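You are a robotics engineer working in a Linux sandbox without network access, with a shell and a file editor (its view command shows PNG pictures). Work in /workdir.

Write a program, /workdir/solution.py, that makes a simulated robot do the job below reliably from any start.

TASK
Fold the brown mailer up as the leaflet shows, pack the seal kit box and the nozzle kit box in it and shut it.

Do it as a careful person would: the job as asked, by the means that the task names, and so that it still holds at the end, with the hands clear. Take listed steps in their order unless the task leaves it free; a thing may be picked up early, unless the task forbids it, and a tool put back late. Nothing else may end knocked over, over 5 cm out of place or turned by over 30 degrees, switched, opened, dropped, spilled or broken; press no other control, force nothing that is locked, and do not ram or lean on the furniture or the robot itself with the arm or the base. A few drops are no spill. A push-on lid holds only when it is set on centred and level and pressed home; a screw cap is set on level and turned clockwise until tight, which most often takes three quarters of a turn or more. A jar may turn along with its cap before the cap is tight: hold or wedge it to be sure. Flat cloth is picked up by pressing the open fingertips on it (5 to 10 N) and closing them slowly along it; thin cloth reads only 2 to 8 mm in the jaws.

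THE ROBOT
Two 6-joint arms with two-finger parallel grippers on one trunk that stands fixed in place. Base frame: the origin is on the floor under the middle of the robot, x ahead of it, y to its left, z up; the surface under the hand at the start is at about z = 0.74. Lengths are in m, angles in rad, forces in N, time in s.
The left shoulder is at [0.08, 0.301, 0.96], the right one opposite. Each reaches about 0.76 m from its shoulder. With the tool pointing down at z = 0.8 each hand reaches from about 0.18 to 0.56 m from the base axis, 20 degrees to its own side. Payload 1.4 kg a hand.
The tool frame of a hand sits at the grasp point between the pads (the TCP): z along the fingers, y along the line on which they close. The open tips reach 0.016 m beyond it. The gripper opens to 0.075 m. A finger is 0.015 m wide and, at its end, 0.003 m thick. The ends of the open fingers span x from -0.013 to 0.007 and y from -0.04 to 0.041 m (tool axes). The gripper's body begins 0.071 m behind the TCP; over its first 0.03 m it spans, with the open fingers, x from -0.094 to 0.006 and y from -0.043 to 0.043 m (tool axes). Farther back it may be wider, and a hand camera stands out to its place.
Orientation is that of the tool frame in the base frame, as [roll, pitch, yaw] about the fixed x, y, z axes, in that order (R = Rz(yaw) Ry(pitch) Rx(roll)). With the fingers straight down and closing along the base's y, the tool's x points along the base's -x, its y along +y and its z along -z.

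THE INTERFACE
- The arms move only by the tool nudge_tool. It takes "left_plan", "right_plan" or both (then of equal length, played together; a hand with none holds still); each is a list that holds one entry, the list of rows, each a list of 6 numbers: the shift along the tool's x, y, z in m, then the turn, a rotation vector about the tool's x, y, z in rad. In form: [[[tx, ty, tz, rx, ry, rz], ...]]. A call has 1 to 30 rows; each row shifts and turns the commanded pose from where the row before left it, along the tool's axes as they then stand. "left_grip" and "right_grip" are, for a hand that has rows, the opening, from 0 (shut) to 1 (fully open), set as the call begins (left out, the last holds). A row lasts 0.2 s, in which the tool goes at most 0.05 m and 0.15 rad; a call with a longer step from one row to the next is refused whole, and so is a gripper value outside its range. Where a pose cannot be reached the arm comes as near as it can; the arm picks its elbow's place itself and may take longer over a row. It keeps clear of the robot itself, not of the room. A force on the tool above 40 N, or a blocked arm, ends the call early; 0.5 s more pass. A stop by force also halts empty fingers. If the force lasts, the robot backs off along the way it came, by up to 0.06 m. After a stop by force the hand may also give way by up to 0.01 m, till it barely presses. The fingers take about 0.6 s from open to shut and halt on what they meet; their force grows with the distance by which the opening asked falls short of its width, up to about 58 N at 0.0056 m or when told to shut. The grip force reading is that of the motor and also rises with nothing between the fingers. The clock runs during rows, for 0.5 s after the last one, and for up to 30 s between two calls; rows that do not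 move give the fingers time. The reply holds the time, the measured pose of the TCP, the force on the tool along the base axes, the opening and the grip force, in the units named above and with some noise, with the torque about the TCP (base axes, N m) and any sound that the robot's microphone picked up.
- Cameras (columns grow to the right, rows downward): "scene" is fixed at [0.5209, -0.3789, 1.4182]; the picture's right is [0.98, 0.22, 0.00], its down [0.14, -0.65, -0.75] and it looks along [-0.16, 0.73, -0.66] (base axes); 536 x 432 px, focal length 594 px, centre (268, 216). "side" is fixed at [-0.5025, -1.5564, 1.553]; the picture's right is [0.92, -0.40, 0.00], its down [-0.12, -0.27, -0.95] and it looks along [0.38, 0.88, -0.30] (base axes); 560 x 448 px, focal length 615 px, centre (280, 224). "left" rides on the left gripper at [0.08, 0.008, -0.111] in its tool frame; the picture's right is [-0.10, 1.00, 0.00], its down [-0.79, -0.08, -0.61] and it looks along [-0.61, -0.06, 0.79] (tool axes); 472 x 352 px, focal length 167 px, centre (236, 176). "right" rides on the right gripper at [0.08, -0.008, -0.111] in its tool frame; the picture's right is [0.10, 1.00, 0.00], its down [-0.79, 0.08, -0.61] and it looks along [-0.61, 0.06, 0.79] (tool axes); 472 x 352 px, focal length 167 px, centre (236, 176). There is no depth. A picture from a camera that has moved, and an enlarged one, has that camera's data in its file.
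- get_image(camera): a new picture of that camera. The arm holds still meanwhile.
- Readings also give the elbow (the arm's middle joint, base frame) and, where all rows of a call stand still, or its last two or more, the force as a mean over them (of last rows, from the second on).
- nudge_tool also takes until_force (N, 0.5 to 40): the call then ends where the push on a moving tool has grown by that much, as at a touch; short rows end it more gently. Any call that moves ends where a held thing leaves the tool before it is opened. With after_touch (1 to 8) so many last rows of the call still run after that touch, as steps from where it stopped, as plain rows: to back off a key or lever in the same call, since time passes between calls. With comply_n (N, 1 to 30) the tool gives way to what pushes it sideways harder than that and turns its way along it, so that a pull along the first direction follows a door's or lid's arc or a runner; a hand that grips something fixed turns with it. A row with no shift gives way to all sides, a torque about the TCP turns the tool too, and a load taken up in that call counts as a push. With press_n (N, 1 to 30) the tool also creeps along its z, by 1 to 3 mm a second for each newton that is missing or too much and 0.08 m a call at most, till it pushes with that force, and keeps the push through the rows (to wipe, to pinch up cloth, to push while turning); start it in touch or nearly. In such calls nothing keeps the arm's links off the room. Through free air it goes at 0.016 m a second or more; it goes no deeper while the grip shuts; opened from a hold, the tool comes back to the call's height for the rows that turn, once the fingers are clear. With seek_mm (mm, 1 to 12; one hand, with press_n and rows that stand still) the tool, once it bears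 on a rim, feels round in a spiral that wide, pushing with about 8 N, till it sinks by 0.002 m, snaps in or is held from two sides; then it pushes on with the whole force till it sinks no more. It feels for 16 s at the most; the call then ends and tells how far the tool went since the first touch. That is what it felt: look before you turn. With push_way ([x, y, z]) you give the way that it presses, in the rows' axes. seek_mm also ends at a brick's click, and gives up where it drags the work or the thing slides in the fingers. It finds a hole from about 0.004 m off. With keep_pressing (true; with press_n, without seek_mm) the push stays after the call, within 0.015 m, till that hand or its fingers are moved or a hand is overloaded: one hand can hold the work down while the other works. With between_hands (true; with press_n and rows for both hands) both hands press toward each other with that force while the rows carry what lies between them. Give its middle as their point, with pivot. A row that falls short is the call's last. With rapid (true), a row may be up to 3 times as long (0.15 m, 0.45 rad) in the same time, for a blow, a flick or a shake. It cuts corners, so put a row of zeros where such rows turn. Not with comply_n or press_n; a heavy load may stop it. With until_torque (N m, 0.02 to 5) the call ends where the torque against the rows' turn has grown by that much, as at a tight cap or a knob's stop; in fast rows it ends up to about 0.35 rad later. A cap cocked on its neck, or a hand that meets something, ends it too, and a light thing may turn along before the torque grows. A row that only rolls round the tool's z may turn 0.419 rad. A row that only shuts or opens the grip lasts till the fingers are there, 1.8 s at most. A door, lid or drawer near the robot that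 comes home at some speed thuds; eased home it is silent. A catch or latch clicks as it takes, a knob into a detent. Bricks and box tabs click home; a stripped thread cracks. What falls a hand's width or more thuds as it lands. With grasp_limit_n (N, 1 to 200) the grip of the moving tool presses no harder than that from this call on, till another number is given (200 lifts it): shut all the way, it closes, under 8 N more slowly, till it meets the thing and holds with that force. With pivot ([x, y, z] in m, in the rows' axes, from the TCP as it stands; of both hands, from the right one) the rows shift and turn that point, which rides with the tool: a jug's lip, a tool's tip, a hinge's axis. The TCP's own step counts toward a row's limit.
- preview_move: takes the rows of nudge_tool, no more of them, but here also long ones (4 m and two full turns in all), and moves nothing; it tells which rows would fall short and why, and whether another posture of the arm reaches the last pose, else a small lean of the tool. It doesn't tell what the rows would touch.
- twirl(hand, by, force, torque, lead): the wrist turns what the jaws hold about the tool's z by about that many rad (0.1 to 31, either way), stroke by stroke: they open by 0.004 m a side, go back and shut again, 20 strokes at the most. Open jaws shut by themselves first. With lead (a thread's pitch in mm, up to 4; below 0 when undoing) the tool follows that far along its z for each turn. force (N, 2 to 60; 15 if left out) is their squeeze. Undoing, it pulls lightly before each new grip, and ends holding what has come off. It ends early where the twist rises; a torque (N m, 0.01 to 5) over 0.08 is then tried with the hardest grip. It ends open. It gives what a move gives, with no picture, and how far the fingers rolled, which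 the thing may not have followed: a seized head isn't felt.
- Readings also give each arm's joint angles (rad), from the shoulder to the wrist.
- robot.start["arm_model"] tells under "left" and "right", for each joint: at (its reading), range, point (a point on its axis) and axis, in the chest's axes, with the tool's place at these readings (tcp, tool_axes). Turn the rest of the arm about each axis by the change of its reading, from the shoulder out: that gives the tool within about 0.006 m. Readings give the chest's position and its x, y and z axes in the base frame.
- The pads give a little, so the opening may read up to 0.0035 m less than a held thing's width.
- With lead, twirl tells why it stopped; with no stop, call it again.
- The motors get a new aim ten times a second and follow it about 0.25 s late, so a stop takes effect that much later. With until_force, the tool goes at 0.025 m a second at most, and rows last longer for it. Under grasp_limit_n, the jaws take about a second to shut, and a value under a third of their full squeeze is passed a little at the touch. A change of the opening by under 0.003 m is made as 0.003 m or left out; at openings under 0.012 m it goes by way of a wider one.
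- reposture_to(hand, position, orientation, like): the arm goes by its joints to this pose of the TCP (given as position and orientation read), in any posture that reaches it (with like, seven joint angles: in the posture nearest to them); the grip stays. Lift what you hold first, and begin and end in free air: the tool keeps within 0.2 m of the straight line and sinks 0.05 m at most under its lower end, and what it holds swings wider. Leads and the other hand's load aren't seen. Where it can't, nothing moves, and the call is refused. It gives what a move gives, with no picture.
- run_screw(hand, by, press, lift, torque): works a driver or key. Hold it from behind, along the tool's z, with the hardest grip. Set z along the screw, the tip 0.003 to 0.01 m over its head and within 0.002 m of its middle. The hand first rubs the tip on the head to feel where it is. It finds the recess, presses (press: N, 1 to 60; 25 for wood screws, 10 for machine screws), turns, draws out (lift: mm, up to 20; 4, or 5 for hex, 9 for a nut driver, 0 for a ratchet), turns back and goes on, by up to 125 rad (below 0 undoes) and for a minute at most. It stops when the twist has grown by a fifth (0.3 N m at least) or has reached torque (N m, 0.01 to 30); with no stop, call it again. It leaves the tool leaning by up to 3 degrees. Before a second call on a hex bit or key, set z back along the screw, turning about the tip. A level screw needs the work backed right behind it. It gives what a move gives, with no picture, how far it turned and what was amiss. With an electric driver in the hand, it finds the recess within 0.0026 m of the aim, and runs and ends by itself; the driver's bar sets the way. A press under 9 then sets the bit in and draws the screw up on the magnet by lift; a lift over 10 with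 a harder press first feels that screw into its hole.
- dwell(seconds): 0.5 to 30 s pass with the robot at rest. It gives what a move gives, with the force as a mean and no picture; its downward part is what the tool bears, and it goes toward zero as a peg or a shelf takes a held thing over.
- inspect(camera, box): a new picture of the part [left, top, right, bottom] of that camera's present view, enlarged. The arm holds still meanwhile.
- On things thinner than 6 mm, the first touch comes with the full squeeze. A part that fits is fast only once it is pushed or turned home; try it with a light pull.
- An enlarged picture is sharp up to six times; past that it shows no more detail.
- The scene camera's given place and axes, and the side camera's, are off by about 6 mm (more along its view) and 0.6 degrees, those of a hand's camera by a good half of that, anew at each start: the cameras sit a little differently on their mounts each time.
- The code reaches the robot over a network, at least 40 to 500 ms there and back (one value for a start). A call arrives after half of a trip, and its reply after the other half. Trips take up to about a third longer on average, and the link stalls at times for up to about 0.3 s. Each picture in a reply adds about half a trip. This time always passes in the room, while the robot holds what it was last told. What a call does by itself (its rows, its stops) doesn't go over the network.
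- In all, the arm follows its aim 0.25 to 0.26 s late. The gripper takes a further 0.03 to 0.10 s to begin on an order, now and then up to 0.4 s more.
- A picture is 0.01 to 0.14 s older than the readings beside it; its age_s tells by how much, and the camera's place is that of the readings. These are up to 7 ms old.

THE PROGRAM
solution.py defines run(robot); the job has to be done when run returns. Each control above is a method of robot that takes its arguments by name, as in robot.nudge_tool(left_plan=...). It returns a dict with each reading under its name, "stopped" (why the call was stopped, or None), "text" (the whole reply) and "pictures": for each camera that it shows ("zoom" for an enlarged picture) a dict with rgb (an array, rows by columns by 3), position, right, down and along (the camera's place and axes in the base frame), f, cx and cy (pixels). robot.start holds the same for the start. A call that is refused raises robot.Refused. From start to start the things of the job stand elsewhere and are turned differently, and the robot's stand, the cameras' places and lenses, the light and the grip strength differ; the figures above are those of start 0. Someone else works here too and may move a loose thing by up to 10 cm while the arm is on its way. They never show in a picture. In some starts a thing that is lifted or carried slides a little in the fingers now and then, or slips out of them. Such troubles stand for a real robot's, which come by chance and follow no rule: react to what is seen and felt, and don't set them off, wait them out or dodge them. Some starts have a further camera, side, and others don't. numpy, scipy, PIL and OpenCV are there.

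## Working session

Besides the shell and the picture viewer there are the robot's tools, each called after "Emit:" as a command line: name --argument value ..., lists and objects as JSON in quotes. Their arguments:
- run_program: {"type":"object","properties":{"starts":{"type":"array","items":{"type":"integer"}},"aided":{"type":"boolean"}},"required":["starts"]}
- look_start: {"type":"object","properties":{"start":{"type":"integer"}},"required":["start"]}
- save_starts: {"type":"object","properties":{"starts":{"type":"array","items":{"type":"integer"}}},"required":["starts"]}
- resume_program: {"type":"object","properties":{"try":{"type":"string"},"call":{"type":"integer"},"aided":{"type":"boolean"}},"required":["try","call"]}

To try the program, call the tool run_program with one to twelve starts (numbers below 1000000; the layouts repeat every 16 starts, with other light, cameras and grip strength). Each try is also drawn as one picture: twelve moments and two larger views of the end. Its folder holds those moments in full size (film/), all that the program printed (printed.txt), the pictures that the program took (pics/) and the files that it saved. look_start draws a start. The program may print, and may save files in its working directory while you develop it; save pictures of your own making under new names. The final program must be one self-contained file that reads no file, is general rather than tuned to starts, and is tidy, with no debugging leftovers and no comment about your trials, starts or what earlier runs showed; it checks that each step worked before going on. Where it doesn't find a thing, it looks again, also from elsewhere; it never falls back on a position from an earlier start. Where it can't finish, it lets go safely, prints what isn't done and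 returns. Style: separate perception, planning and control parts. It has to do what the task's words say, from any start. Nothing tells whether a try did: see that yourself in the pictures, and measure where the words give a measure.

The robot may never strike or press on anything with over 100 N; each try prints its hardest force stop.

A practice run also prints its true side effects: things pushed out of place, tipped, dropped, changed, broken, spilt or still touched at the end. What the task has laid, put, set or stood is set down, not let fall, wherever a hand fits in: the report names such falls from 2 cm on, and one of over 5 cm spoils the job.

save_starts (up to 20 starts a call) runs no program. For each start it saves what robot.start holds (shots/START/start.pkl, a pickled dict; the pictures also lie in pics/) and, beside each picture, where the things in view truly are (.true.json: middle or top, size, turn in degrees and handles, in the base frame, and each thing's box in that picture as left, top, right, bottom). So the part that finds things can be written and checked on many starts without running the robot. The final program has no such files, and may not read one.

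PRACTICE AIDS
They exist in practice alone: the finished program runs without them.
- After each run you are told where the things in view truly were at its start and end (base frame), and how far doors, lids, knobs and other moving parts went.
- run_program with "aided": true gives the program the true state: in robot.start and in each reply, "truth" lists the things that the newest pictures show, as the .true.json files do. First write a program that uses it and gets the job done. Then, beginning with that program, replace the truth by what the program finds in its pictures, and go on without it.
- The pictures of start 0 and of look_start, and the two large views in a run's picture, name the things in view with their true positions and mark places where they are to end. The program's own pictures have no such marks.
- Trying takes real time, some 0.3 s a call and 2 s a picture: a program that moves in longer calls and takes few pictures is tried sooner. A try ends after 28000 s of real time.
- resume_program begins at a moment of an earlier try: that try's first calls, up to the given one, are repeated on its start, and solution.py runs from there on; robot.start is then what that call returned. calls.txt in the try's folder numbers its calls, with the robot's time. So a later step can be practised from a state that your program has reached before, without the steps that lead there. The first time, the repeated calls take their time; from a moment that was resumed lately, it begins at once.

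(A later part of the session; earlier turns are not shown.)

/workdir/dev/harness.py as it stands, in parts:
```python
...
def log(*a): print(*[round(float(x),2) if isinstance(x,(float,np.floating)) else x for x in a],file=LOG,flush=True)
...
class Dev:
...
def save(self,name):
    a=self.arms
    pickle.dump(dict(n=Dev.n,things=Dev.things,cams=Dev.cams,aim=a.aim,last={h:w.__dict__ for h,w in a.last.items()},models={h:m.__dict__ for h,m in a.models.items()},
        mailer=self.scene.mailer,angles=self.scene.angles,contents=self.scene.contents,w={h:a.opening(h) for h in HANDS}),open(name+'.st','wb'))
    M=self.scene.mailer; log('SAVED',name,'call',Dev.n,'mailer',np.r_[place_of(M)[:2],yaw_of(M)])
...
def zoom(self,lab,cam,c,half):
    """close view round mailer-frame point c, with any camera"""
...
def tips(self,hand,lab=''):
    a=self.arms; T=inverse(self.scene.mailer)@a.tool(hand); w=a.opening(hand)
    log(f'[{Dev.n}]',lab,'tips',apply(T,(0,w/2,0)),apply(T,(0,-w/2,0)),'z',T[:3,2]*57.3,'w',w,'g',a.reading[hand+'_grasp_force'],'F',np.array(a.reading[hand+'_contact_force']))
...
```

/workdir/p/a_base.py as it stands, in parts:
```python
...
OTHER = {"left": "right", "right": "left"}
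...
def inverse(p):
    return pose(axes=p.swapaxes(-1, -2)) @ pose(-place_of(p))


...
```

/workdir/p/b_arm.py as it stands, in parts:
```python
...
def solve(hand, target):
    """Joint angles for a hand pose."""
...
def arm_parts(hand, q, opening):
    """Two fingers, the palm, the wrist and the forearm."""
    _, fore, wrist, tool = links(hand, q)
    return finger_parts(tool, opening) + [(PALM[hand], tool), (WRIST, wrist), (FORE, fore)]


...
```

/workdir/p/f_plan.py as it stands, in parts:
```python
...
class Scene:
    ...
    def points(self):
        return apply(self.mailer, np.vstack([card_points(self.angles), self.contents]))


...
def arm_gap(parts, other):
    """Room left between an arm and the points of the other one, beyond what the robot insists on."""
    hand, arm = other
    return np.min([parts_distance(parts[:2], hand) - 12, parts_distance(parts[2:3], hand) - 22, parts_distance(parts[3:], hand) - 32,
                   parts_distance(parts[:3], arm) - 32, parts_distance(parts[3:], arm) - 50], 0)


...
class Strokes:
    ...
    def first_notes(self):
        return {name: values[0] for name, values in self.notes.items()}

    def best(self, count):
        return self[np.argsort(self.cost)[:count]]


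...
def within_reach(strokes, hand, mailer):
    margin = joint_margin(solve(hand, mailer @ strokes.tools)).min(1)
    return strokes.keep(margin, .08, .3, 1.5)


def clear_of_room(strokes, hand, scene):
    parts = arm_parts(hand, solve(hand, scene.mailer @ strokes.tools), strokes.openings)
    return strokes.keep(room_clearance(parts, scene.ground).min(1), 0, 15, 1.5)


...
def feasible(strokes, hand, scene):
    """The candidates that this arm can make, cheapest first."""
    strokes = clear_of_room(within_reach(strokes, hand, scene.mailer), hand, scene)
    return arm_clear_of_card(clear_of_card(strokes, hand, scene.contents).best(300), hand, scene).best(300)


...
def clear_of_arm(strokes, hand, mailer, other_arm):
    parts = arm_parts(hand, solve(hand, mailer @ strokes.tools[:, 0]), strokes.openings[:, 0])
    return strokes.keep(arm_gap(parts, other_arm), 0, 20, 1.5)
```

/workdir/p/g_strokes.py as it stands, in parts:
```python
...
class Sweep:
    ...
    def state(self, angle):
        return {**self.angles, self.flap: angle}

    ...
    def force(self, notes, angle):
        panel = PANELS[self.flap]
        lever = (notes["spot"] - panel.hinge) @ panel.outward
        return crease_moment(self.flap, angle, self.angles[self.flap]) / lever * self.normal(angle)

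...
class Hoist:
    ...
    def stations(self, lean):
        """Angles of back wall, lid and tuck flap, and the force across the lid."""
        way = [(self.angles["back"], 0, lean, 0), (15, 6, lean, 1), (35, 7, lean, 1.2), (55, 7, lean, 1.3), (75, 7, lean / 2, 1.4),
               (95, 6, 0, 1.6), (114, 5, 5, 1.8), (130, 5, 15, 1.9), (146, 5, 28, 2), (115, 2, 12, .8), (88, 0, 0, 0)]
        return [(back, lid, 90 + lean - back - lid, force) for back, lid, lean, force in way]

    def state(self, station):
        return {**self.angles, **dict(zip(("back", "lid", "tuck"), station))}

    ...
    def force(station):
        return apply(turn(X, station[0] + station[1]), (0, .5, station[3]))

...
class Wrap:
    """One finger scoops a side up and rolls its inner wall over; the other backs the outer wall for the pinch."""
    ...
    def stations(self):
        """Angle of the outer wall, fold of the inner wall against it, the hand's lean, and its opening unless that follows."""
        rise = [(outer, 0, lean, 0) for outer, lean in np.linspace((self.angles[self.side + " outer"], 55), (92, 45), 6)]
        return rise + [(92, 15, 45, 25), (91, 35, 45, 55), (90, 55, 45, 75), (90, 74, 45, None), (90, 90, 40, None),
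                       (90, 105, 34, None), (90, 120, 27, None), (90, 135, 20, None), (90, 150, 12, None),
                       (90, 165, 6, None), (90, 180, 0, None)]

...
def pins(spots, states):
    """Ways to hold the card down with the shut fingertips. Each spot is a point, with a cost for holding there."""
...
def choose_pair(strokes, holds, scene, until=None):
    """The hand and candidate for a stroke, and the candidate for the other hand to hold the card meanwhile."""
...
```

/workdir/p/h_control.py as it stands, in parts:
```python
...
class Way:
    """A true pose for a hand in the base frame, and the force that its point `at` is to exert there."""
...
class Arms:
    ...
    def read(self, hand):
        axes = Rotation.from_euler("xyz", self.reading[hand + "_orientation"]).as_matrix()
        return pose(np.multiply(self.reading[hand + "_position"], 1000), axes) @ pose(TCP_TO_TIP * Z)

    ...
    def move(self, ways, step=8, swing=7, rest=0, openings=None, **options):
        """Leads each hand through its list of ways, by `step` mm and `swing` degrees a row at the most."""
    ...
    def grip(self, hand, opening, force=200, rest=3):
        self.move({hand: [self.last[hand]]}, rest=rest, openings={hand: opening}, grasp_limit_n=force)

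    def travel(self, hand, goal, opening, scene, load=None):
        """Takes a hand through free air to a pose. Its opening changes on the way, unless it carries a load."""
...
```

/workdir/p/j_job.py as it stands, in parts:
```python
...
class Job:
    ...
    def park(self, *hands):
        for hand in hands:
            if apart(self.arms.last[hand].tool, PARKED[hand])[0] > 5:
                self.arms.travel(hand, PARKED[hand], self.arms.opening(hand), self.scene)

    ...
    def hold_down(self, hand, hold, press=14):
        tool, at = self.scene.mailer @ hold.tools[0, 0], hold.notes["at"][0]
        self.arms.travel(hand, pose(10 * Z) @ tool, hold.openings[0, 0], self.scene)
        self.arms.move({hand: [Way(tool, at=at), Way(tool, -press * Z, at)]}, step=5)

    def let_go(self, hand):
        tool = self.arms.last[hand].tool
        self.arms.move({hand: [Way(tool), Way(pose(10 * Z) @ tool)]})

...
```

```bash
cd /workdir && cat p/f_plan.py p/b_arm.py p/d_calib.py; cat b.py sh.py lg.sh dry.py
```

```text
# ======================================================================================
# Planning: what is where, and clear ways for the arms
# ======================================================================================

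class Ground:
    """Heights of whatever stands round the work place, as a map of the table's plane."""
    CELL, LOW, SHAPE = 10.0, vec(-200, -900), (130, 180)

    def __init__(self, heights, table):
        self.heights, self.table = heights, table
        self.tops = np.full(self.SHAPE, -1000.0)
        for cells, drop in ((1, 0), (2, 15), (3, 40)):
            spread = cv2.dilate(heights, cv2.getStructuringElement(cv2.MORPH_ELLIPSE, (2 * cells + 1,) * 2))
            self.tops = np.maximum(self.tops, np.where(spread > 0, TABLE_Z + spread - drop, -1000))

    @classmethod
    def centres(cls):
        return np.stack(np.indices(cls.SHAPE), -1) * cls.CELL + cls.LOW

    def at(self, values, points):
        cells = np.rint((points[..., :2] - self.LOW) / self.CELL).astype(int)
        return values.ravel()[np.ravel_multi_index((cells[..., 0], cells[..., 1]), self.SHAPE, "clip")]

    def clearance(self, points):
        return (points[..., 2] - self.at(self.tops, points)).min(-1)


@dataclass
class Scene:
    """The mailer's pose and crease angles, what lies in it (points in its frame), and the surroundings."""
    mailer: np.ndarray
    angles: dict
    ground: Ground
    contents: np.ndarray = field(default_factory=lambda: np.zeros((0, 3)))

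    def points(self):
        return apply(self.mailer, np.vstack([card_points(self.angles), self.contents]))


def room_clearance(parts, ground):
    """Room left between an arm and the table, the things on it and the robot's own trunk."""
    fingers, rest = parts_points(parts[:2]), parts_points(parts[2:])
    both = np.concatenate([fingers, rest], -2)
    trunk = np.maximum(both[..., 0] - TRUNK_FRONT, both[..., 2] - TRUNK_TOP).min(-1) - 20
    return np.minimum(np.minimum(trunk, rest[..., 2].min(-1) - TABLE_Z - 4), ground.clearance(both))


def arm_gap(parts, other):
    """Room left between an arm and the points of the other one, beyond what the robot insists on."""
    hand, arm = other
    return np.min([parts_distance(parts[:2], hand) - 12, parts_distance(parts[2:3], hand) - 22, parts_distance(parts[3:], hand) - 32,
                   parts_distance(parts[:3], arm) - 32, parts_distance(parts[3:], arm) - 50], 0)


class Router:
    """Finds ways through free air for one arm while everything else stands still."""
    ROOM = 12

    def __init__(self, hand, opening, scene, other_arm, load=None):
        self.hand, self.opening, self.ground, self.other_arm = hand, opening, scene.ground, other_arm
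        self.card, self.load = scene.points(), load
        self.random = np.random.default_rng(0)

    def clearance(self, q, stride=3):
        parts = arm_parts(self.hand, q, self.opening)
        room = [parts_distance(parts, self.card[::stride]) - BOARD / 2, room_clearance(parts, self.ground) + 8,
                arm_gap(parts, self.other_arm) + 8, place_of(parts[2][1])[..., 2] - TABLE_Z,
                np.where(joint_margin(q) > .05, np.inf, -100)]
        if self.load:
            solid, grip = self.load
            places = parts[2][1] @ grip
            points = apply(places, solid.points)
            room += [solid.distance(places, self.card[::stride]), self.ground.clearance(points),
                     points[..., 2].min(-1) - TABLE_Z]
        return np.min(room, 0)

    def way_out(self, q, bends=2):
        """Corner points of the way from a tight place into free air that keeps the most room, in few straight pieces."""
        tool, steps = forward(self.hand, q), np.arange(0, 160, 6.0)
        here = self.clearance(q[None], 1)[0]
        if here > self.ROOM + 3:
            return [q]
        ways = vec(*[(0, 0, -1)] + [way for way in itertools.product((0, 1, -1), (0, 1, -1), (-3, -1.2, -.3)) if any(way[:2])])
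        ways = np.vstack([unit(ways) @ tool[:3, :3].T, Z])
        paths = solve(self.hand, pose(ways[:, None] * steps[:, None]) @ tool)
        room = np.array([self.clearance(path, 1) for path in paths])
        least = np.minimum.accumulate(np.c_[room[:, 1], room[:, 1:]], 1)
        score = np.minimum(least - here, 2) - .004 * steps - .1 * np.linalg.norm(ways - ways[0], axis=1)[:, None]
        usable = least > min(here - 1.5, 3)
        done = usable & (room > self.ROOM + 3)
        if done.any():
            return [q, paths.reshape(-1, 6)[np.where(done, score, -np.inf).argmax()]]
        usable[:, :2] = False
        if not bends or not usable.any():
            raise Trouble(f"the {self.hand} hand has no clear way in or out")
        return [q] + self.way_out(paths.reshape(-1, 6)[np.where(usable, score + room + .05 * steps, -np.inf).argmax()], bends - 1)

    @staticmethod
    def line(a, b):
        return np.linspace(a, b, int(np.abs((b - a) * (5, 5, 4, 3, 2.5, 1.2)).sum() * 6) + 2)

    def free(self, a, b):
        return self.clearance(self.line(a, b)).min() > self.ROOM

    def connect(self, start, goal):
        """Corner points of a way between two postures, found by growing a tree from each."""
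        if self.free(start, goal):
            return [start, goal]
        trees = [[(start, None)], [(goal, None)]]
        for attempt in range(1200):
            aim = start + self.random.random() * (goal - start) + self.random.normal(0, .25 + attempt / 1500, 6)
            ends = []
            for tree in trees[::1 if attempt % 2 else -1]:
                near = min(tree, key=lambda node: np.abs(node[0] - aim).sum())
                line = self.line(near[0], aim)
                reached = np.argmin(np.r_[self.clearance(line)[1:] > self.ROOM, False])
                if not reached:
                    break
                tree.append((line[reached], near))
                ends.append(line[reached])
                aim = ends[0]
            if len(ends) == 2 and np.allclose(*ends):
                return self.shorten(self.branch(trees[0][-1])[::-1] + self.branch(trees[1][-1])[1:])
        raise Trouble(f"the {self.hand} arm has no clear way")

    @staticmethod
    def branch(node):
        return [node[0]] + (Router.branch(node[1]) if node[1] else [])

    def shorten(self, corners):
        for _ in range(3):
            points = [p for a, b in zip(corners, corners[1:]) for p in np.linspace(a, b, 3, endpoint=False)] + corners[-1:]
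            corners, at = points[:1], 0
            while at < len(points) - 1:
                at = next((k for k in range(len(points) - 1, at + 1, -1) if self.free(points[at], points[k])), at + 1)
                corners.append(points[at])
        return corners

    def route(self, start, goal):
        """Hand poses for the way through free air, and for the way in to the goal."""
        leave, arrive = self.way_out(start), self.way_out(goal)[::-1]
        corners = self.connect(leave[-1], arrive[0])
        through = leave + [q for a, b in zip(corners, corners[1:]) for q in self.line(a, b)[1:]]
        return forward(self.hand, np.array(through)), forward(self.hand, np.array(arrive))


# ======================================================================================
# Planning: choosing among ways to make a stroke
# ======================================================================================

@dataclass
class Strokes:
    """Candidates for one stroke of a hand, in the mailer's frame. Axis 0 counts candidates, axis 1 stations.

    `states` are the crease angles at each station. The fingertips may touch the panels in `touched`,
    and the whole fingers those in `held`.
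    """
    tools: np.ndarray
    openings: np.ndarray
    states: list
    cost: np.ndarray
    touched: tuple = ()
    held: tuple = ()
    notes: dict = field(default_factory=dict)

    def __post_init__(self):
        self.openings = np.broadcast_to(self.openings, self.tools.shape[:2]).astype(float)
        self.cost = np.broadcast_to(self.cost, len(self.tools)).astype(float)

    def __len__(self):
        return len(self.tools)

    def __getitem__(self, which):
        return replace(self, tools=self.tools[which], openings=self.openings[which], cost=self.cost[which],
                       notes={name: values[which] for name, values in self.notes.items()})

    def keep(self, room, least, enough, weight):
        """Drops the candidates with too little room and charges the others for what they lack."""
        return replace(self, cost=self.cost + weight * (1 - np.minimum(room / enough, 1)) ** 2)[room >= least]

    def __add__(self, other):
        def both(a, b):
            return np.concatenate([a, b])
        return replace(self, tools=both(self.tools, other.tools), openings=both(self.openings, other.openings),
                       cost=both(self.cost, other.cost), notes={name: both(self.notes[name], other.notes[name]) for name in self.notes})

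    def first_notes(self):
        return {name: values[0] for name, values in self.notes.items()}

    def best(self, count):
        return self[np.argsort(self.cost)[:count]]


def clear_of_card(strokes, hand, contents):
    """The candidates whose hand touches the card only where it should."""
    room = np.full(len(strokes), np.inf)
    for station in np.argsort(-np.abs(np.arange(len(strokes.states)) - len(strokes.states) / 2)):
        alive = np.flatnonzero(room >= 1)
        state = strokes.states[station]
        others = [name for name in PANELS if name not in strokes.touched + strokes.held]
        apart_from, touched = np.vstack([card_points(state, others), contents]), card_points(state, strokes.touched)
        everything = np.vstack([card_points(state), contents])[::3]
        for some in np.array_split(alive, len(alive) // 200 + 1) if len(alive) else ():
            tools = strokes.tools[some, station]
            fingers = finger_parts(tools, strokes.openings[some, station])
            tips = cKDTree(np.vstack([place_of(places) for _, places in fingers]))
            near = np.vstack([apart_from[tips.query(apart_from, distance_upper_bound=125)[0] < 125],
                              touched[tips.query(touched)[0] > 18]])
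            room[some] = np.min([room[some], parts_distance(fingers, near) - BOARD / 2,
                                 (PALM[hand].distance(tools, everything) - BOARD / 2) * .6 - 1], 0)
    return strokes.keep(room, 1, 8, 3)


def within_reach(strokes, hand, mailer):
    margin = joint_margin(solve(hand, mailer @ strokes.tools)).min(1)
    return strokes.keep(margin, .08, .3, 1.5)


def clear_of_room(strokes, hand, scene):
    parts = arm_parts(hand, solve(hand, scene.mailer @ strokes.tools), strokes.openings)
    return strokes.keep(room_clearance(parts, scene.ground).min(1), 0, 15, 1.5)


def arm_clear_of_card(strokes, hand, scene):
    room = np.full(len(strokes), np.inf)
    for station, state in enumerate(strokes.states):
        parts = arm_parts(hand, solve(hand, scene.mailer @ strokes.tools[:, station]), 0.0)
        room = np.minimum(room, parts_distance(parts[3:], apply(scene.mailer, card_points(state)[::5])))
    return strokes.keep(room, 8, 20, 1)


def feasible(strokes, hand, scene):
    """The candidates that this arm can make, cheapest first."""
    strokes = clear_of_room(within_reach(strokes, hand, scene.mailer), hand, scene)
    return arm_clear_of_card(clear_of_card(strokes, hand, scene.contents).best(300), hand, scene).best(300)


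def swept_points(strokes, hand, mailer, until=None):
    """Points on the arm through the stations of the first candidate."""
    parts = arm_parts(hand, solve(hand, mailer @ strokes.tools[0, :until]), strokes.openings[0, :until])
    return arm_points(parts)


def clear_of_arm(strokes, hand, mailer, other_arm):
    parts = arm_parts(hand, solve(hand, mailer @ strokes.tools[:, 0]), strokes.openings[:, 0])
    return strokes.keep(arm_gap(parts, other_arm), 0, 20, 1.5)


# ======================================================================================
# Geometry: the arms
# ======================================================================================

SHOULDER = {"left": vec(60, 300, 960), "right": vec(60, -300, 960)}
MIRROR = {"left": -1, "right": 1}
UPPER_ARM, FOREARM, WRIST_DROP = 264.0, vec(245, 0, 60), 74.0
TCP_TO_TIP = 16.0
TIP_TO_WRIST = vec(-44, 0, -166.3 - TCP_TO_TIP)
TOOL_DOWN = turn(Y, 180)
JOINT_LOW = vec(-2.583, -1.535, .035, -1.535, .035, -2.059)
JOINT_HIGH = vec(3.019, 2.059, 3.054, 1.535, 3.106, 2.059)
JOINT_STIFFNESS = vec(80, 80, 80, 10, 10, 10) * 1000      # N mm / rad
FULL_OPENING = 75.0
TIP_HALF_WIDTH, TIP_THICKNESS = 6.0, 2.3


def links(hand, q, stretch=(0, 0)):
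    """Poses of the upper arm, the forearm, the wrist and the hand at joint angles q."""
    s, q = MIRROR[hand], np.moveaxis(q, -1, 0)
    upper = pose(SHOULDER[hand]) @ rotation(Z, s * q[0]) @ pose(20 * X) @ rotation(Y, q[1])
    fore = upper @ pose((UPPER_ARM + stretch[0]) * Z) @ rotation(Y, q[2] - np.pi / 2)
    wrist = fore @ pose(FOREARM + stretch[1] * X) @ rotation(Y, q[3] - np.pi / 2) @ pose(-WRIST_DROP * Z)
    tool = wrist @ rotation(X, -s * (q[4] - np.pi / 2)) @ rotation(Z, -s * q[5]) @ TOOL_DOWN @ pose(-TIP_TO_WRIST)
    return upper, fore, wrist, tool


def forward(hand, q):
    return links(hand, q)[3]


def solve(hand, target):
    """Joint angles for a hand pose."""
    s = MIRROR[hand]
    w = np.moveaxis(apply(target, TIP_TO_WRIST) - SHOULDER[hand], -1, 0)
    swing = np.arctan2(w[1], w[0])
    m = np.moveaxis(rotation(Z, -swing) @ target @ TOOL_DOWN, (-2, -1), (0, 1))
    lean, pitch, roll = -np.arcsin(np.clip(m[1, 2], -1, 1)), np.arctan2(m[0, 2], m[2, 2]), np.arctan2(m[1, 0], m[1, 1])
    out, up = np.hypot(w[0], w[1]) - 20 + WRIST_DROP * np.sin(pitch), w[2] + WRIST_DROP * np.cos(pitch)
    fore = np.linalg.norm(FOREARM)
    bend = np.arccos(np.clip((out ** 2 + up ** 2 - UPPER_ARM ** 2 - fore ** 2) / (2 * UPPER_ARM * fore), -1, 1))
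    q1 = np.arctan2(out, up) - np.arctan2(fore * np.sin(bend), UPPER_ARM + fore * np.cos(bend))
    q2 = bend + np.arctan2(FOREARM[2], FOREARM[0])
    return np.stack([s * swing, q1, q2, pitch + np.pi - q1 - q2, np.pi / 2 - s * lean, -s * roll], -1)


def joint_margin(q):
    """How far the joints are from their limits and the elbow from straight (rad; below 0: out of reach)."""
    return np.minimum(np.minimum(q - JOINT_LOW, JOINT_HIGH - q).min(-1), (q[..., 2] - .45) / 2)


def joint_axes(hand, q):
    """Directions of the six joint axes, a point on each, and the hand's pose."""
    s = MIRROR[hand]
    upper, fore, wrist, tool = links(hand, q)
    side = upper[:3, 1]
    axes = np.array([s * Z, side, side, side, -s * wrist[:3, 0], s * tool[:3, 2]])
    points = np.array([SHOULDER[hand], place_of(upper), place_of(fore), apply(fore, FOREARM), place_of(wrist), place_of(wrist)])
    return axes, points, tool


def give(hand, q, force, at):
    """How far the soft joints yield when this point of the hand exerts this force."""
    axes, points, tool = joint_axes(hand, q)
    return np.cross(axes, apply(tool, at) - points) @ force / JOINT_STIFFNESS


def gravity_torque(hand, q):
    """The joints' load in N m."""
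    axes, o, tool = joint_axes(hand, q)
    masses = [(1.2, (o[1] + o[2]) / 2, 2), (1.0, (o[2] + o[3]) / 2, 3), (.45, (o[3] + o[4]) / 2, 4),
              (.4, o[4], 5), (.7, apply(tool, (-40, 0, -106)), 6)]
    torque = np.zeros(6)
    for mass, centre, carried_by in masses:
        lever = (centre - o[:carried_by]) / 1000
        torque[:carried_by] += 9.81 * mass * (lever[:, 0] * axes[:carried_by, 1] - lever[:, 1] * axes[:carried_by, 0])
    return torque


def finger_pieces():
    """A finger, its pad in the plane y = 0 and its back toward +y."""
    def slab(outline):
        thickness = np.interp([-z for _, z in outline], [0, 31, 82], [TIP_THICKNESS, 7.5, 21])
        return np.array([(x, y, z) for (x, z), t in zip(outline, thickness) for y in (0, t)])
    return [slab([(6.3, 0), (-6, 0), (-31, -31), (6.3, -31)]),
            slab([(6.3, -31), (-31, -31), (-63, -63), (-63, -87), (6.3, -87)]),
            slab([(-63, -63), (-94, -73), (-94, -87), (-63, -87)])]


def palm_pieces(hand):
    y = -8 * MIRROR[hand]
    return [block((-94, -43, -117), (6, 43, -87)), rod((-44, 0, -116), (-44, 0, -211), 29),
            block((-94, -10, -146), (-73, 10, -116)), block((72, y - 14, -150), (102, y + 14, -120)),
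            block((-15, y - 5, -146), (80, y + 5, -130))]


FINGER = Solid(finger_pieces(), 20, 1, 48)
PALM = {hand: Solid(palm_pieces(hand), 25, 2.5, 60) for hand in HANDS}
WRIST = Solid([rod((8, 0, 0), (70, 0, 0), 29), block((20, -30, 0), (50, 30, 74)), rod((0, -35, 74), (0, 35, 74), 32)], 25, 4, 76)
FORE = Solid([rod((0, -40, 0), (0, 40, 0), 40), rod((30, 0, 58), (245, 0, 60), 30)], 25, 4, 76)
TRUNK_FRONT, TRUNK_TOP = 152.0, 853.0


def finger_parts(tool, opening):
    """Solids with their places."""
    shift = pose(np.multiply.outer(opening / 2, Y))
    return [(FINGER, tool @ shift), (FINGER, tool @ np.diag([1., -1, 1, 1]) @ shift)]


def arm_parts(hand, q, opening):
    """Two fingers, the palm, the wrist and the forearm."""
    _, fore, wrist, tool = links(hand, q)
    return finger_parts(tool, opening) + [(PALM[hand], tool), (WRIST, wrist), (FORE, fore)]


def parts_points(parts):
    return np.concatenate([apply(places, solid.points) for solid, places in parts], -2)


def arm_points(parts):
    """Points on the hand, and points on the wrist and forearm."""
    return parts_points(parts[:3]).reshape(-1, 3), parts_points(parts[3:]).reshape(-1, 3)


def parts_distance(parts, points):
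    return np.min([solid.distance(places, points) for solid, places in parts], 0)


# ======================================================================================
# Perception: where the hands truly are
# ======================================================================================

class ArmModel:
    """Maps an arm's readings to the true pose of its hand and camera, and true poses to commands.

    Parameters: joint offsets (6), shift (3) and tilt (2) of the shoulder, link lengths (2), sag per load (4),
    play in the wrist (2), shift (3) and turn (3) of the camera on its mount.
    """
    USUAL = np.r_[[0] * 10, -.012, -1.7, -2, .0005, 0, .004, .003, .002, .001, [0] * 6]
    SPREAD = np.r_[[.05] * 6, [12] * 3, [.015] * 2, 2, 2, .001, .001, .003, .004, .0015, .0015, [4] * 3, [.006] * 3]
    LAG = vec(.0018, .0006, .0006, .0006, .001, 0)

    def __init__(self, hand, mount):
        self.hand, self.mount, self.values = hand, mount, self.USUAL.copy()

    def tool(self, q, values=None, load=None):
        v = self.values if values is None else values
        load = gravity_torque(self.hand, q) if load is None else load
        q = q + v[:6]
        q[..., 1:5] += v[13:17] * (load[..., 1:5] - (7, 5, 0, 0))
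        q[..., 3:5] += v[17:19] * np.tanh(load[..., 3:5] / .03)
        base = pose(SHOULDER[self.hand] + v[6:9]) @ rotation(X, v[9]) @ rotation(Y, v[10]) @ pose(-SHOULDER[self.hand])
        return base @ links(self.hand, q, v[11:13])[3]

    def camera(self, q, values=None, load=None):
        v = self.values if values is None else values
        return self.tool(q, v, load) @ pose(v[19:22]) @ self.mount @ from_rotvec(v[22:25])

    def command(self, target):
        """The joint readings at which the hand is truly at this pose."""
        aim = target
        for _ in range(4):
            q = solve(self.hand, aim)
            aim = forward(self.hand, q) @ inverse(self.tool(q)) @ target
        return solve(self.hand, aim)


#!/usr/bin/env python3
"""b.py EXP [state] : p/*.py + dev/harness.py + dev/EXP.py -> solution.py"""
import sys,pickle,base64,zlib,py_compile,glob,os
src=''.join(open(f).read() for f in sorted(glob.glob('/workdir/p/[a-z]_*.py')))
S=pickle.load(open('/workdir/w/models.pkl','rb')); st=int(os.environ.get('ST',9))
src+='MODELS='+repr({h:[a.tolist() for a in S[st,h]] for h in('left','right')})+'\n'
src+='STATE='+(repr(base64.b64encode(zlib.compress(open(sys.argv[2],'rb').read()))) if len(sys.argv)>2 else 'None')+'\n'
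open('/workdir/solution.py','w').write(src+open('/workdir/dev/harness.py').read()+open(f'/workdir/dev/{sys.argv[1]}.py').read()); py_compile.compile('/workdir/solution.py',doraise=True)
#!/usr/bin/env python3
import sys,glob,cv2,numpy as np
d=sorted(glob.glob('/workdir/runs/*'))[-1]; print(d)
try: print(open(d+'/log.txt').read()[-9000:])
except Exception as e: print(e)
f=sorted(glob.glob(d+'/s[0-9]*.png')); n=int(sys.argv[1]) if len(sys.argv)>1 else 4
if len(sys.argv)>2: f=eval('f['+sys.argv[2]+']')
if f:
    ims=[cv2.imread(x) for x in f]; ims+=[ims[0]*0]*(-len(ims)%n)
    im=np.vstack([np.hstack(ims[i:i+n]) for i in range(0,len(ims),n)]); k=min(1,1500/max(im.shape[:2]))
    cv2.imwrite('/workdir/w/a.png',cv2.resize((255*(im/255.)**.8).astype('u1'),None,fx=k,fy=k,interpolation=cv2.INTER_AREA))
#!/bin/bash
d=$(ls -d /workdir/runs/* | tail -1); echo $d; grep -v "options" $d/log.txt | sed -E 's/ (L|R) \[[^]]*\] err\[[^]]*\] F\[[^]]*\] w[0-9.]*//g' | awk '/^\[/{printf "%s",$0; next}{print}' | sed -E 's/ +/ /g' | cut -c1-${1:-170}
#!/usr/bin/env python3
"""kinematic dry run of solution.py (card does not move unless EXPECT sets it)"""
import sys,pickle,os
os.chdir('/tmp'); exec(compile(open('/workdir/solution.py').read(),'/workdir/solution.py','exec'))
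sys.path.insert(0,'/workdir/w'); import truth
class Fake:
    class Refused(Exception): pass
    def __init__(s,st):
        s.start=pickle.load(open(f'/workdir/shots/{st}/start.pkl','rb')); s.start['truth']=list(truth.things(st).values()); s.w={h:.075 for h in HANDS}
        s.c={h:pose(np.array(s.start[h+'_position'])*1000,Rotation.from_euler('xyz',s.start[h+'_orientation']).as_matrix()) for h in HANDS}
        if STATE:
            d=pickle.loads(zlib.decompress(base64.b64decode(STATE))); s.c={h:d['aim'][h]@pose(-16*Z) for h in HANDS}; s.w={h:w/1000 for h,w in d['w'].items()}; s.start.update(s.rep())
    def rep(s):
        r={'truth':[],'stopped':None,'text':'time','pictures':{k:{'rgb':np.zeros((10,10,3),'u1')} for k in('zoom','left','right','scene','side')}}
        for h in HANDS: r.update({h+'_position':place_of(s.c[h])/1000,h+'_orientation':Rotation.from_matrix(s.c[h][:3,:3]).as_euler('xyz'),h+'_contact_force':[0,0,0],h+'_moment':[0,0,0],h+'_gripper_width':s.w[h],h+'_grasp_force':0})
        return r
    def nudge_tool(s,**k):
        for h in HANDS:
            if h+'_grip' in k: s.w[h]=k[h+'_grip']*.075
            for row in k.get(h+'_plan',[[]])[0]: s.c[h]=s.c[h]@pose(np.array(row[:3])*1000,from_rotvec(row[3:]))
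        return s.rep()
    def __getattr__(s,n): return lambda **k: s.rep()
DRY=True
run(Fake(int(os.environ.get('ST',9))))
print(''.join(l for l in open('/tmp/log.txt') if not l.startswith(('[','     '))))
```

```bash
cd /workdir && tail -40 runs/051_start9/files/log.txt 2>/dev/null || (ls runs/051_start9; tail -40 runs/051_start9/log.txt | cut -c1-260)
```

```text
back.st
calls.txt
carried.st
ears.st
film
film.png
front.st
left.st
log.txt
pics
printed.txt
rocked.st
s000.png
s001.png
s002.png
s003.png
s004.png
s005.png
s006.png
s007.png
s008.png
s009.png
s010.png
s011.png
s012.png
s013.png
s014.png
s015.png
s016.png
s017.png
s018.png
s019.png
s020.png
s021.png
s022.png
s023.png
s024.png
s025.png
s026.png
s027.png
s028.png
s029.png
s030.png
s031.png
s032.png
s033.png
s034.png
s035.png
solution.py
stood.st
[272] part 1 R [-27.  -57.3  41.9] err[1.  0.6 1.9] F[-0.   0.3 -0.4] w2.7
       dM=[ 3.6  2.1 -0.1] tilt=0 front=81 lfe=93 lo=24 lbe=89 rfe=92 back=70 lt=1 rbe=93 lid=4 ro=25
[275] led R [-25.4 -65.6  74.1] err[ 2.6 -1.2 -5.4] F[-0.2  0.1 -1. ] w25.6
       dM=[ 3.6  2.1 -0.1] tilt=0 front=81 lfe=93 rfe=92 lbe=89 lo=24 back=70 lt=1 lid=4 rbe=93 ro=24
SAVED rocked call 279 mailer [407.3 -20.6 -93.5]
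stand back left left {'x': -112.0, 'flip': -1.0, 'pitch': -45.0} [1.1]
[285] on L [-83.9  39.7  48.8] err[1.7 0.  1. ] F[-1.2 -0.7  0.1] w2.2
       dM=[ 1.5 -0.2 -0.2] tilt=0 lbe=88 lo=24 lfe=93 lt=1 back=70 lid=4 front=81 rbe=93 rfe=92
[287] upright L [-83.   22.5  39.8] err[ 2.  -0.7 -0.2] F[-0.4 -0.3  7.7] w2.2
       dM=[1.4 0.1 0.1] tilt=0 lbe=90 lfe=93 lo=24 lt=1 back=92 lid=4 front=81 rbe=93 rfe=92
[291] up L [-85.   11.6  66.7] err[-0.   0.6 -3.3] F[ 1.6  1.5 -0.7] w24.1
       dM=[2.  1.6 0.4] tilt=0 lbe=89 lfe=93 lo=24 lt=1 lid=4 back=82 front=81 rbe=93 rfe=92
SAVED stood call 297 mailer [408.9 -22.8 -93.2]
   options left 9 [0.5] 147
   options right 0 [] 0
wrap left left {'y': 0.0, 'flip': -1.0, 'pitch': -40.0} [1.3] hold [ 28.  -32.2   4.8] [-0.  -1.  -0.2] [-0.3  0.2 -0.9] [1.6]
[305] [24.  0.] L [-195.2    2.3   34. ] err[0.1 2.3 0.9] F[ 0.1  1.  -3.4] w0.0 R [ 33.  -34.    2.4] err[ 5.  -1.8 -2.5] F[ 1.8 -1.3 13.6] w0.0
       dM=[-0.2 -0.1  0. ] tilt=0 front=81 rfe=92 lt=1 rbe=93 ro=24 lo=24 back=82 rt=1 lfe=93 lbe=89 lid=4
[311] [92.  0.] L [-91.4  -0.7 108.8] err[-1.3 -0.7 -3.9] F[-0.5  0.1 -1.8] w0.0 R [ 32.9 -33.9   2.4] err[ 4.9 -1.8 -2.5] F[ 1.3 -1.3 13.6] w0.0
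       dM=[-0.3 -0.1  0. ] tilt=0 li=4 front=81 rfe=92 lt=5 lo=87 rbe=93 lfe=93 ro=24 lbe=89 back=82 rt=1
[315] [90 55] L [-74.8   2.5  74.5] err[4.1 2.5 4. ] F[-1.5  0.   3.6] w75.0 R [ 32.9 -33.9   2.4] err[ 4.9 -1.8 -2.5] F[ 0.6 -1.8 13.9] w0.0
       dM=[-0.3  0.  -0. ] tilt=0 lt=37 li=13 front=81 lo=91 rfe=92 lfe=97 lbe=98 rbe=93 ro=24 back=82 lid=4
[319] [ 90 105] L [-64.4   9.9  50.3] err[0.7 9.9 9.3] F[-1.6 -2.   1.7] w59.2 R [ 33.  -33.8   2.4] err[ 5.  -1.6 -2.5] F[ 0.4 -2.3 15.2] w0.0
       dM=[ 0.1  0.4 -0.3] tilt=0 lt=79 li=13 lo=92 lfe=103 front=81 lbe=105 rfe=92 rbe=93 ro=24 back=82 lid=4
[322] [ 90 135] L [-69.4  11.7  37.9] err[ 0.8 11.7 10.2] F[1.4 2.6 0.1] w39.3 R [ 33.  -33.7   2.4] err[ 5.  -1.5 -2.5] F[ 1.1 -1.5 15.4] w0.0
       dM=[ 0.1  0.5 -0.4] tilt=0 lt=79 li=53 lo=91 lbe=96 lfe=97 front=81 rfe=92 rbe=93 ro=24 back=82 lid=4
[324] [ 90 150] L [-73.3  12.   33.6] err[ 1.1 12.   9.5] F[-2.6 -0.4  0.7] w29.0 R [ 33.1 -33.7   2.4] err[ 5.1 -1.5 -2.5] F[ 0.9 -1.3 14.4] w0.0
       dM=[ 0.2  0.6 -0.3] tilt=0 li=71 lo=91 lt=79 lbe=96 lfe=96 front=81 rfe=92 rbe=93 ro=24 back=82 rt=1
[326] [ 90 165] L [-77.5  11.   31.3] err[ 1.7 11.   8.3] F[ 2.3  0.6 -0.5] w21.9 R [ 33.1 -33.6   2.4] err[ 5.1 -1.4 -2.5] F[-0.6 -0.4 13.4] w0.0
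       dM=[ 0.2  0.6 -0.3] tilt=0 li=85 lo=89 lt=77 lbe=89 lfe=89 front=81 rfe=92 rbe=93 ro=24 back=82 rt=1
[328] [ 90 180] L [-82.4  10.8  31. ] err[ 2.2 10.8  7.2] F[-2.8 -0.3  0.5] w9.9 R [ 33.  -33.7   2.4] err[ 5.  -1.5 -2.5] F[ 1.2 -0.3 15. ] w0.0
       dM=[ 0.2  0.6 -0.3] tilt=0 li=109 lo=90 lt=70 lbe=90 lfe=90 front=81 rfe=92 rbe=93 ro=24 back=82 rt=1
[330] pinched L [-82.6  10.6  31.1] err[ 2.  10.6  7.3] F[-1.5  0.4  1.6] w8.5 R [ 33.  -33.7   2.4] err[ 5.  -1.5 -2.5] F[ 1.  -2.3 13.8] w0.0
       dM=[ 0.2  0.6 -0.3] tilt=0 li=112 lo=90 lt=68 lbe=90 lfe=90 front=81 rfe=92 rbe=93 ro=24 back=82 rt=1
[332] open L [-80.5   9.4  31. ] err[4.1 9.4 7.2] F[-0.2 -0.   1.3] w29.5 R [ 33.  -33.7   2.4] err[ 5.  -1.5 -2.5] F[ 1.3 -1.3 13.9] w0.0
       dM=[ 0.2  0.6 -0.3] tilt=0 li=96 lo=89 lt=65 lfe=89 lbe=89 front=81 rfe=92 rbe=93 ro=24 back=82 rt=1
[342] side
       dM=[ 4.5 -2.1  2.1] tilt=0 rt=1 rfe=92 ro=24 lt=44 li=61 rbe=93
SAVED left call 344 mailer [409.3 -22.8 -93.3]
took 408.64
```

```bash
cd /workdir && cat > dev/e10.py <<'E'
def main(j):
    Dev.c,Dev.half=(-80,0,35),70
    arms,mailer,wrap=j.arms,j.scene.mailer,Wrap('left',dict(j.scene.angles))
    strokes=wrap.strokes(); spots=[(x,y,3,(x+20)/150) for x in(30,50) for y in(-38,-20,0,20)]
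    hand,stroke,hold=choose_pair(strokes,pins(spots,strokes.states[2::3]),j.scene); notes=stroke.first_notes()
    j.hold_down(OTHER[hand],hold)
    arms.travel(hand,mailer@stroke.tools[0,0],0,j.scene); arms.move({hand:[Way(mailer@stroke.tools[0,1])]})
    for k,station in enumerate(wrap.stations()):
        tool,opening=wrap.tool(notes,station)
        arms.move({hand:[Way(mailer@tool,mailer[:3,:3]@wrap.force(station))]},step=9,openings={hand:opening},grasp_limit_n=200)
        if k==14:
            j.scene.angles.update(wrap.state(station)); j.let_go('right'); j.park('right'); j.save('f150'); j.zoom('150','scene',(-80,0,35),70); j.tips('left')
        if k>14: j.zoom(str(station[1]),'scene',(-80,0,35),70); j.zoom('tab','scene',(-78,0,5),30); j.tips('left')
    j.scene.angles.update(wrap.state(station)); j.save('closed')
    holds=feasible(pins([(-83,y,68,0) for y in(-40,-34,-28,28,34,40)],[j.scene.angles]),'right',j.scene); log(len(holds))
    hold=clear_of_arm(holds,'right',mailer,arms.points('left')).best(1); log(len(hold),hold.tools[0,0])
    for f in(5,10,16):
        if f==5: j.hold_down('right',hold,f)
        else: arms.move({'right':[replace(arms.last['right'],force=-f*Z)]},rest=3)
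        j.zoom(f'{f}N','scene',(-80,0,35),70); j.tips('left'); j.tips('right')
    arms.grip('left',20); j.zoom('open','scene',(-80,0,35),70)
    j.let_go('right'); j.zoom('free','scene',(-80,0,35),70)
E
./b.py e10 runs/051_start9/stood.st && ./dry.py | tail -20
```

```text
   options left 9 [0.5] 147
   options right 0 [] 0
SAVED f150 call 322 mailer [408.9 -22.8 -93.2]
SAVED closed call 329 mailer [408.9 -22.8 -93.2]
300
ABORT Traceback (most recent call last):
  File "/workdir/solution.py", line 1386, in run
    try: main(j)
  File "/workdir/solution.py", line 1419, in main
    hold=clear_of_arm(holds,'right',mailer,arms.points('left')).best(1); log(len(hold),hold.tools[0,0])
IndexError: index 0 is out of bounds for axis 0 with size 0

took 3.85
```

```bash
cd /workdir && python3 - <<'E'
s=open('dev/e10.py').read()
s=s.replace("""    holds=feasible(pins([(-83,y,68,0) for y in(-40,-34,-28,28,34,40)],[j.scene.angles]),'right',j.scene); log(len(holds))
    hold=clear_of_arm(holds,'right',mailer,arms.points('left')).best(1); log(len(hold),hold.tools[0,0])
""","""    holds=pins([(-83,y,68,0) for y in(-42,-34,-28,28,34,42)],[j.scene.angles]); holds=clear_of_room(within_reach(holds,'right',mailer),'right',j.scene); log(len(holds))
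    parts=arm_parts('right',solve('right',mailer@holds.tools[:,0]),holds.openings[:,0]); g=arm_gap(parts,arms.points('left')); log(np.sort(g)[-10:],arms.tool('left'),inverse(mailer)@arms.tool('left'))
    hold=holds[[g.argmax()]]; log(hold.tools[0,0]*[100,100,100,1])
""")
open('dev/e10.py','w').write(s)
E
./b.py e10 runs/051_start9/stood.st && ./dry.py | tail -22
```

```text
   options left 9 [0.5] 147
   options right 0 [] 0
SAVED f150 call 322 mailer [408.9 -22.8 -93.2]
SAVED closed call 329 mailer [408.9 -22.8 -93.2]
1009
 [  0.    1.   -0.   61.7]
 [ -0.6  -0.   -0.8 763.8]
 [  0.    0.    0.    1. ]] [[  0.   -1.   -0.  -84.7]
 [ -0.8  -0.    0.6   0. ]
 [ -0.6  -0.   -0.8  23.8]
 [  0.    0.    0.    1. ]]
 [-100.     0.     0.    42. ]
 [  -0.    64.3  -76.6   69.5]
 [   0.     0.     0.     1. ]]
took 4.11
```

```bash
cd /workdir && head -c 1500 /tmp/log.txt | grep -A1 "^1009" | cut -c1-200
```

```text
1009
[-13.5 -13.5 -12.  -11.   -9.5  -9.5  -6.   -6.   -4.3  -3.5] [[ -0.8   0.1   0.6 413.6]
```

Emit:
resume_program --try "runs/051_start9" --call 297 --aided true

```text
start 9: the program ran to its end; ended at 716 s after 45 calls; force stops 0; side effects: spares mailer left side is still touched; spares mailer left inner is still touched; spares mailer left front ear is still touched; spares mailer flap is still touched; picture: runs/052_start9/film.png
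truly, at the start (base frame, m): brown mailer middle [0.389, -0.088, 0.741], turned -99.0 degrees; seal kit box middle [0.572, 0.161, 0.75], turned -174.0 degrees; brown mailer inside top [0.393, -0.089, 0.743], turned -99.0 degrees; nozzle kit box middle [0.255, -0.316, 0.75], turned -52.0 degrees; brown mailer right wall top middle [0.365, -0.241, 0.741], turned to -0.0 degrees (shut 90.0, open 0.0); brown mailer right inner wall middle [0.36, -0.275, 0.741], turned to -0.0 degrees (shut 90.0, open 0.0); brown mailer right front ear middle [0.292, -0.182, 0.741], turned to -0.0 degrees (shut 90.0, open 0.0); brown mailer right outer wall middle [0.371, -0.207, 0.741], turned to -0.0 degrees (shut 90.0, open 0.0); brown mailer right back ear middle [0.453, -0.207, 0.741], turned to 0.0 degrees (shut 90.0, open 0.0); brown mailer front wall middle [0.308, -0.075, 0.741], turned to 0.0 degrees (shut 90.0, open 0.0); inlet valve middle [0.182, -0.37, 0.753], turned -135.0 degrees; inlet valve middle [0.224, -0.412, 0.753], turned -110.0 degrees; brown mailer back wall middle [0.471, -0.101, 0.741], turned to -0.0 degrees (shut 90.0, open 0.0); inlet valve middle [0.267, -0.455, 0.753], turned -85.0 degrees; brown mailer right lid wing middle [0.536, -0.213, 0.741], turned to 0.0 degrees (shut 90.0, open 0.0); brown mailer left front ear middle [0.325, 0.031, 0.741], turned to -0.0 degrees (shut 90.0, open 0.0)
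truly, at the end (base frame, m): brown mailer middle [0.406, -0.014, 0.753], turned -91.0 degrees; seal kit box middle [0.574, 0.17, 0.75], turned 176.0 degrees; brown mailer inside top [0.411, -0.014, 0.754], turned -91.0 degrees; nozzle kit box middle [0.255, -0.316, 0.75], turned -52.0 degrees; brown mailer left outer wall middle [0.415, 0.074, 0.784], turned to 89.6 degrees (shut 90.0, open 0.0); brown mailer left inner wall middle [0.416, 0.063, 0.789], turned to 110.6 degrees (shut 90.0, open 0.0); brown mailer left front ear middle [0.381, 0.071, 0.794], turned to 89.4 degrees (shut 90.0, open 0.0); brown mailer left wall top middle [0.422, 0.071, 0.816], turned to 58.6 degrees (shut 90.0, open 0.0); brown mailer left back ear middle [0.45, 0.07, 0.778], turned to 89.4 degrees (shut 90.0, open 0.0); brown mailer back wall middle [0.47, -0.015, 0.77], turned to 77.8 degrees (shut 90.0, open 0.0); brown mailer left lid wing middle [0.533, 0.084, 0.81], turned to 0.1 degrees (shut 90.0, open 0.0); brown mailer lid middle [0.532, -0.016, 0.81], turned to -51.1 degrees (shut 90.0, open 0.0); brown mailer front wall middle [0.357, -0.014, 0.796], turned to 79.0 degrees (shut 90.0, open 0.0); brown mailer tuck flap middle [0.552, -0.016, 0.822], turned to 165.6 degrees (shut 90.0, open 0.0); brown mailer right back ear middle [0.448, -0.099, 0.778], turned to 92.8 degrees (shut 90.0, open 0.0); brown mailer right front ear middle [0.379, -0.098, 0.794], turned to 92.0 degrees (shut 90.0, open 0.0)
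truly, parts that move: brown mailer right wall top turns from 90 (shut) to 0 (open) degrees: -0 at the start, -0 to 1.3 on the way, 1.1 at the end; brown mailer right inner wall turns from 90 (shut) to 0 (open) degrees: -0 at the start, -0 to 0.1 on the way, 0.1 at the end; brown mailer right front ear turns from 90 (shut) to 0 (open) degrees: -0 at the start, -25.2 to 155.5 on the way, 92 at the end; brown mailer right outer wall turns from 90 (shut) to 0 (open) degrees: -0 at the start, -0 to 55.2 on the way, 24.3 at the end; brown mailer right back ear turns from 90 (shut) to 0 (open) degrees: 0 at the start, -24.4 to 156.8 on the way, 92.8 at the end; brown mailer front wall turns from 90 (shut) to 0 (open) degrees: 0 at the start, 0 to 147.2 on the way, 79 at the end; brown mailer back wall turns from 90 (shut) to 0 (open) degrees: -0 at the start, -0 to 146.6 on the way, 77.8 at the end; brown mailer right lid wing turns from 90 (shut) to 0 (open) degrees: 0 at the start, 0 to 0.3 on the way, 0.2 at the end
```

```bash
cd /workdir && ./sh.py 4 | cut -c1-200
```

```text
/workdir/runs/052_start9
   options left 9 [0.5] 147
   options right 0 [] 0
SAVED f150 call 322 mailer [408.9 -22.8 -93.2]
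       li=68.7 lo=90.6 lt=78.4 lbe=94.8 lfe=95.3 back=81.5 front=81.1 lid=3.8 rbe=92.9 rfe=92.1 tuck=0.8
[323]  tips [-86.8  12.8  32.5] [-57.9  13.   39.2] z [  9.1  38.9 -41.1] w 29.7 g 1.3 F [-0.6  1.4  2.3]
       li=84.2 lo=89.9 lt=79.0 lbe=92.1 lfe=92.0 back=81.5 front=81.1 lid=3.8 rbe=92.9 rfe=92.1 tuck=0.8
       li=84.2 lo=89.9 lt=79.0 lbe=92.0 lfe=91.9 back=81.5 front=81.2 lid=3.8 rbe=92.9 rfe=92.1 tuck=0.8
[326]  tips [-83.6  11.2  31.7] [-63.8  11.3  34.4] z [  5.4  38.8 -41.8] w 19.9 g 1.7 F [0.2 1.7 2.1]
       li=105.3 lo=89.6 lt=70.3 lbe=89.4 lfe=89.4 back=81.5 front=81.2 lid=3.8 rbe=92.9 rfe=92.1 tuck=0.8
       li=105.5 lo=89.6 lt=70.2 lbe=89.4 lfe=89.4 back=81.5 front=81.2 lid=3.8 rbe=92.9 rfe=92.1 tuck=0.8
[329]  tips [-80.7  11.   33.7] [-69.6  11.1  34.2] z [  1.4  38.3 -42.6] w 11.2 g 13.4 F [-1.   3.   1.5]
SAVED closed call 329 mailer [408.9 -22.8 -93.2]
1009
[-19.5 -17.  -17.  -17.  -16.  -16.  -16.  -12.  -12.   -6. ] [[ -0.7   0.    0.7 424.1]
 [  0.    1.   -0.1  51.6]
 [ -0.7  -0.   -0.7 773.9]
 [  0.    0.    0.    1. ]] [[  0.   -1.    0.  -75.2]
 [ -0.7  -0.    0.7  11.1]
 [ -0.7  -0.   -0.7  33.9]
 [  0.    0.    0.    1. ]]
[[  7.5 -79.3 -60.4 -84.4]
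 [-97.3   7.5 -22.   36.3]
 [ 22.   60.4 -76.6  70.7]
 [  0.    0.    0.    1. ]]
   ! 331 stopped in row 7 (left hand): the held thing left the tool; the commanded pose is now the measured one
       lo=90.3 li=112.8 lfe=89.8 lt=67.2 lbe=89.9 back=80.3 lid=-58.3 front=80.8 tuck=172.0 rbe=92.8 rfe=92.0
[334]  tips [-96.    4.8  27.1] [-86.5   5.   27. ] z [ -1.6  37.7 -43.1] w 9.5 g 3.8 F [0.6 2.  2.2]
[334]  tips [-75.1  45.8  53.7] [-75.1  45.8  53.7] z [-33.4 -10.2 -45.4] w 0.0 g 43.5 F [-6.8 -2.6  6. ]
       lo=90.3 li=113.1 lfe=89.8 lt=66.8 lbe=89.8 back=80.2 lid=-58.1 front=80.8 tuck=172.0 rbe=92.8 rfe=92.0
[336]  tips [-95.9   4.7  27.1] [-86.4   4.9  27. ] z [ -1.6  37.7 -43.1] w 9.5 g 4.1 F [0.1 1.2 2.2]
[336]  tips [-74.5  45.7  52.4] [-74.5  45.7  52.4] z [-32.8 -10.2 -45.9] w 0.0 g 43.6 F [ 2.  -0.5  9.9]
       lo=90.3 li=115.3 lfe=89.9 lt=64.5 lbe=90.0 back=79.8 lid=-57.5 front=80.5 tuck=172.0 rbe=92.8 rfe=92.0
[338]  tips [-95.8   4.8  27.2] [-86.3   5.1  27.1] z [ -1.6  37.7 -43.1] w 9.5 g 3.6 F [-0.2  2.3  3.1]
[338]  tips [-73.5  46.2  50.8] [-73.5  46.2  50.8] z [-32.5 -10.1 -46.1] w 0.0 g 44.2 F [ 4.1  1.3 15.8]
       lo=89.6 li=110.7 lfe=89.4 lt=58.5 lbe=89.4 back=77.9 lid=-53.0 front=78.9 tuck=172.0 rbe=92.8 rfe=92.0
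       lo=89.6 li=110.6 lfe=89.4 lt=58.6 lbe=89.4 back=77.8 lid=-51.1 front=79.0 tuck=165.6 rbe=92.8 rfe=92.0
took 66.45
```

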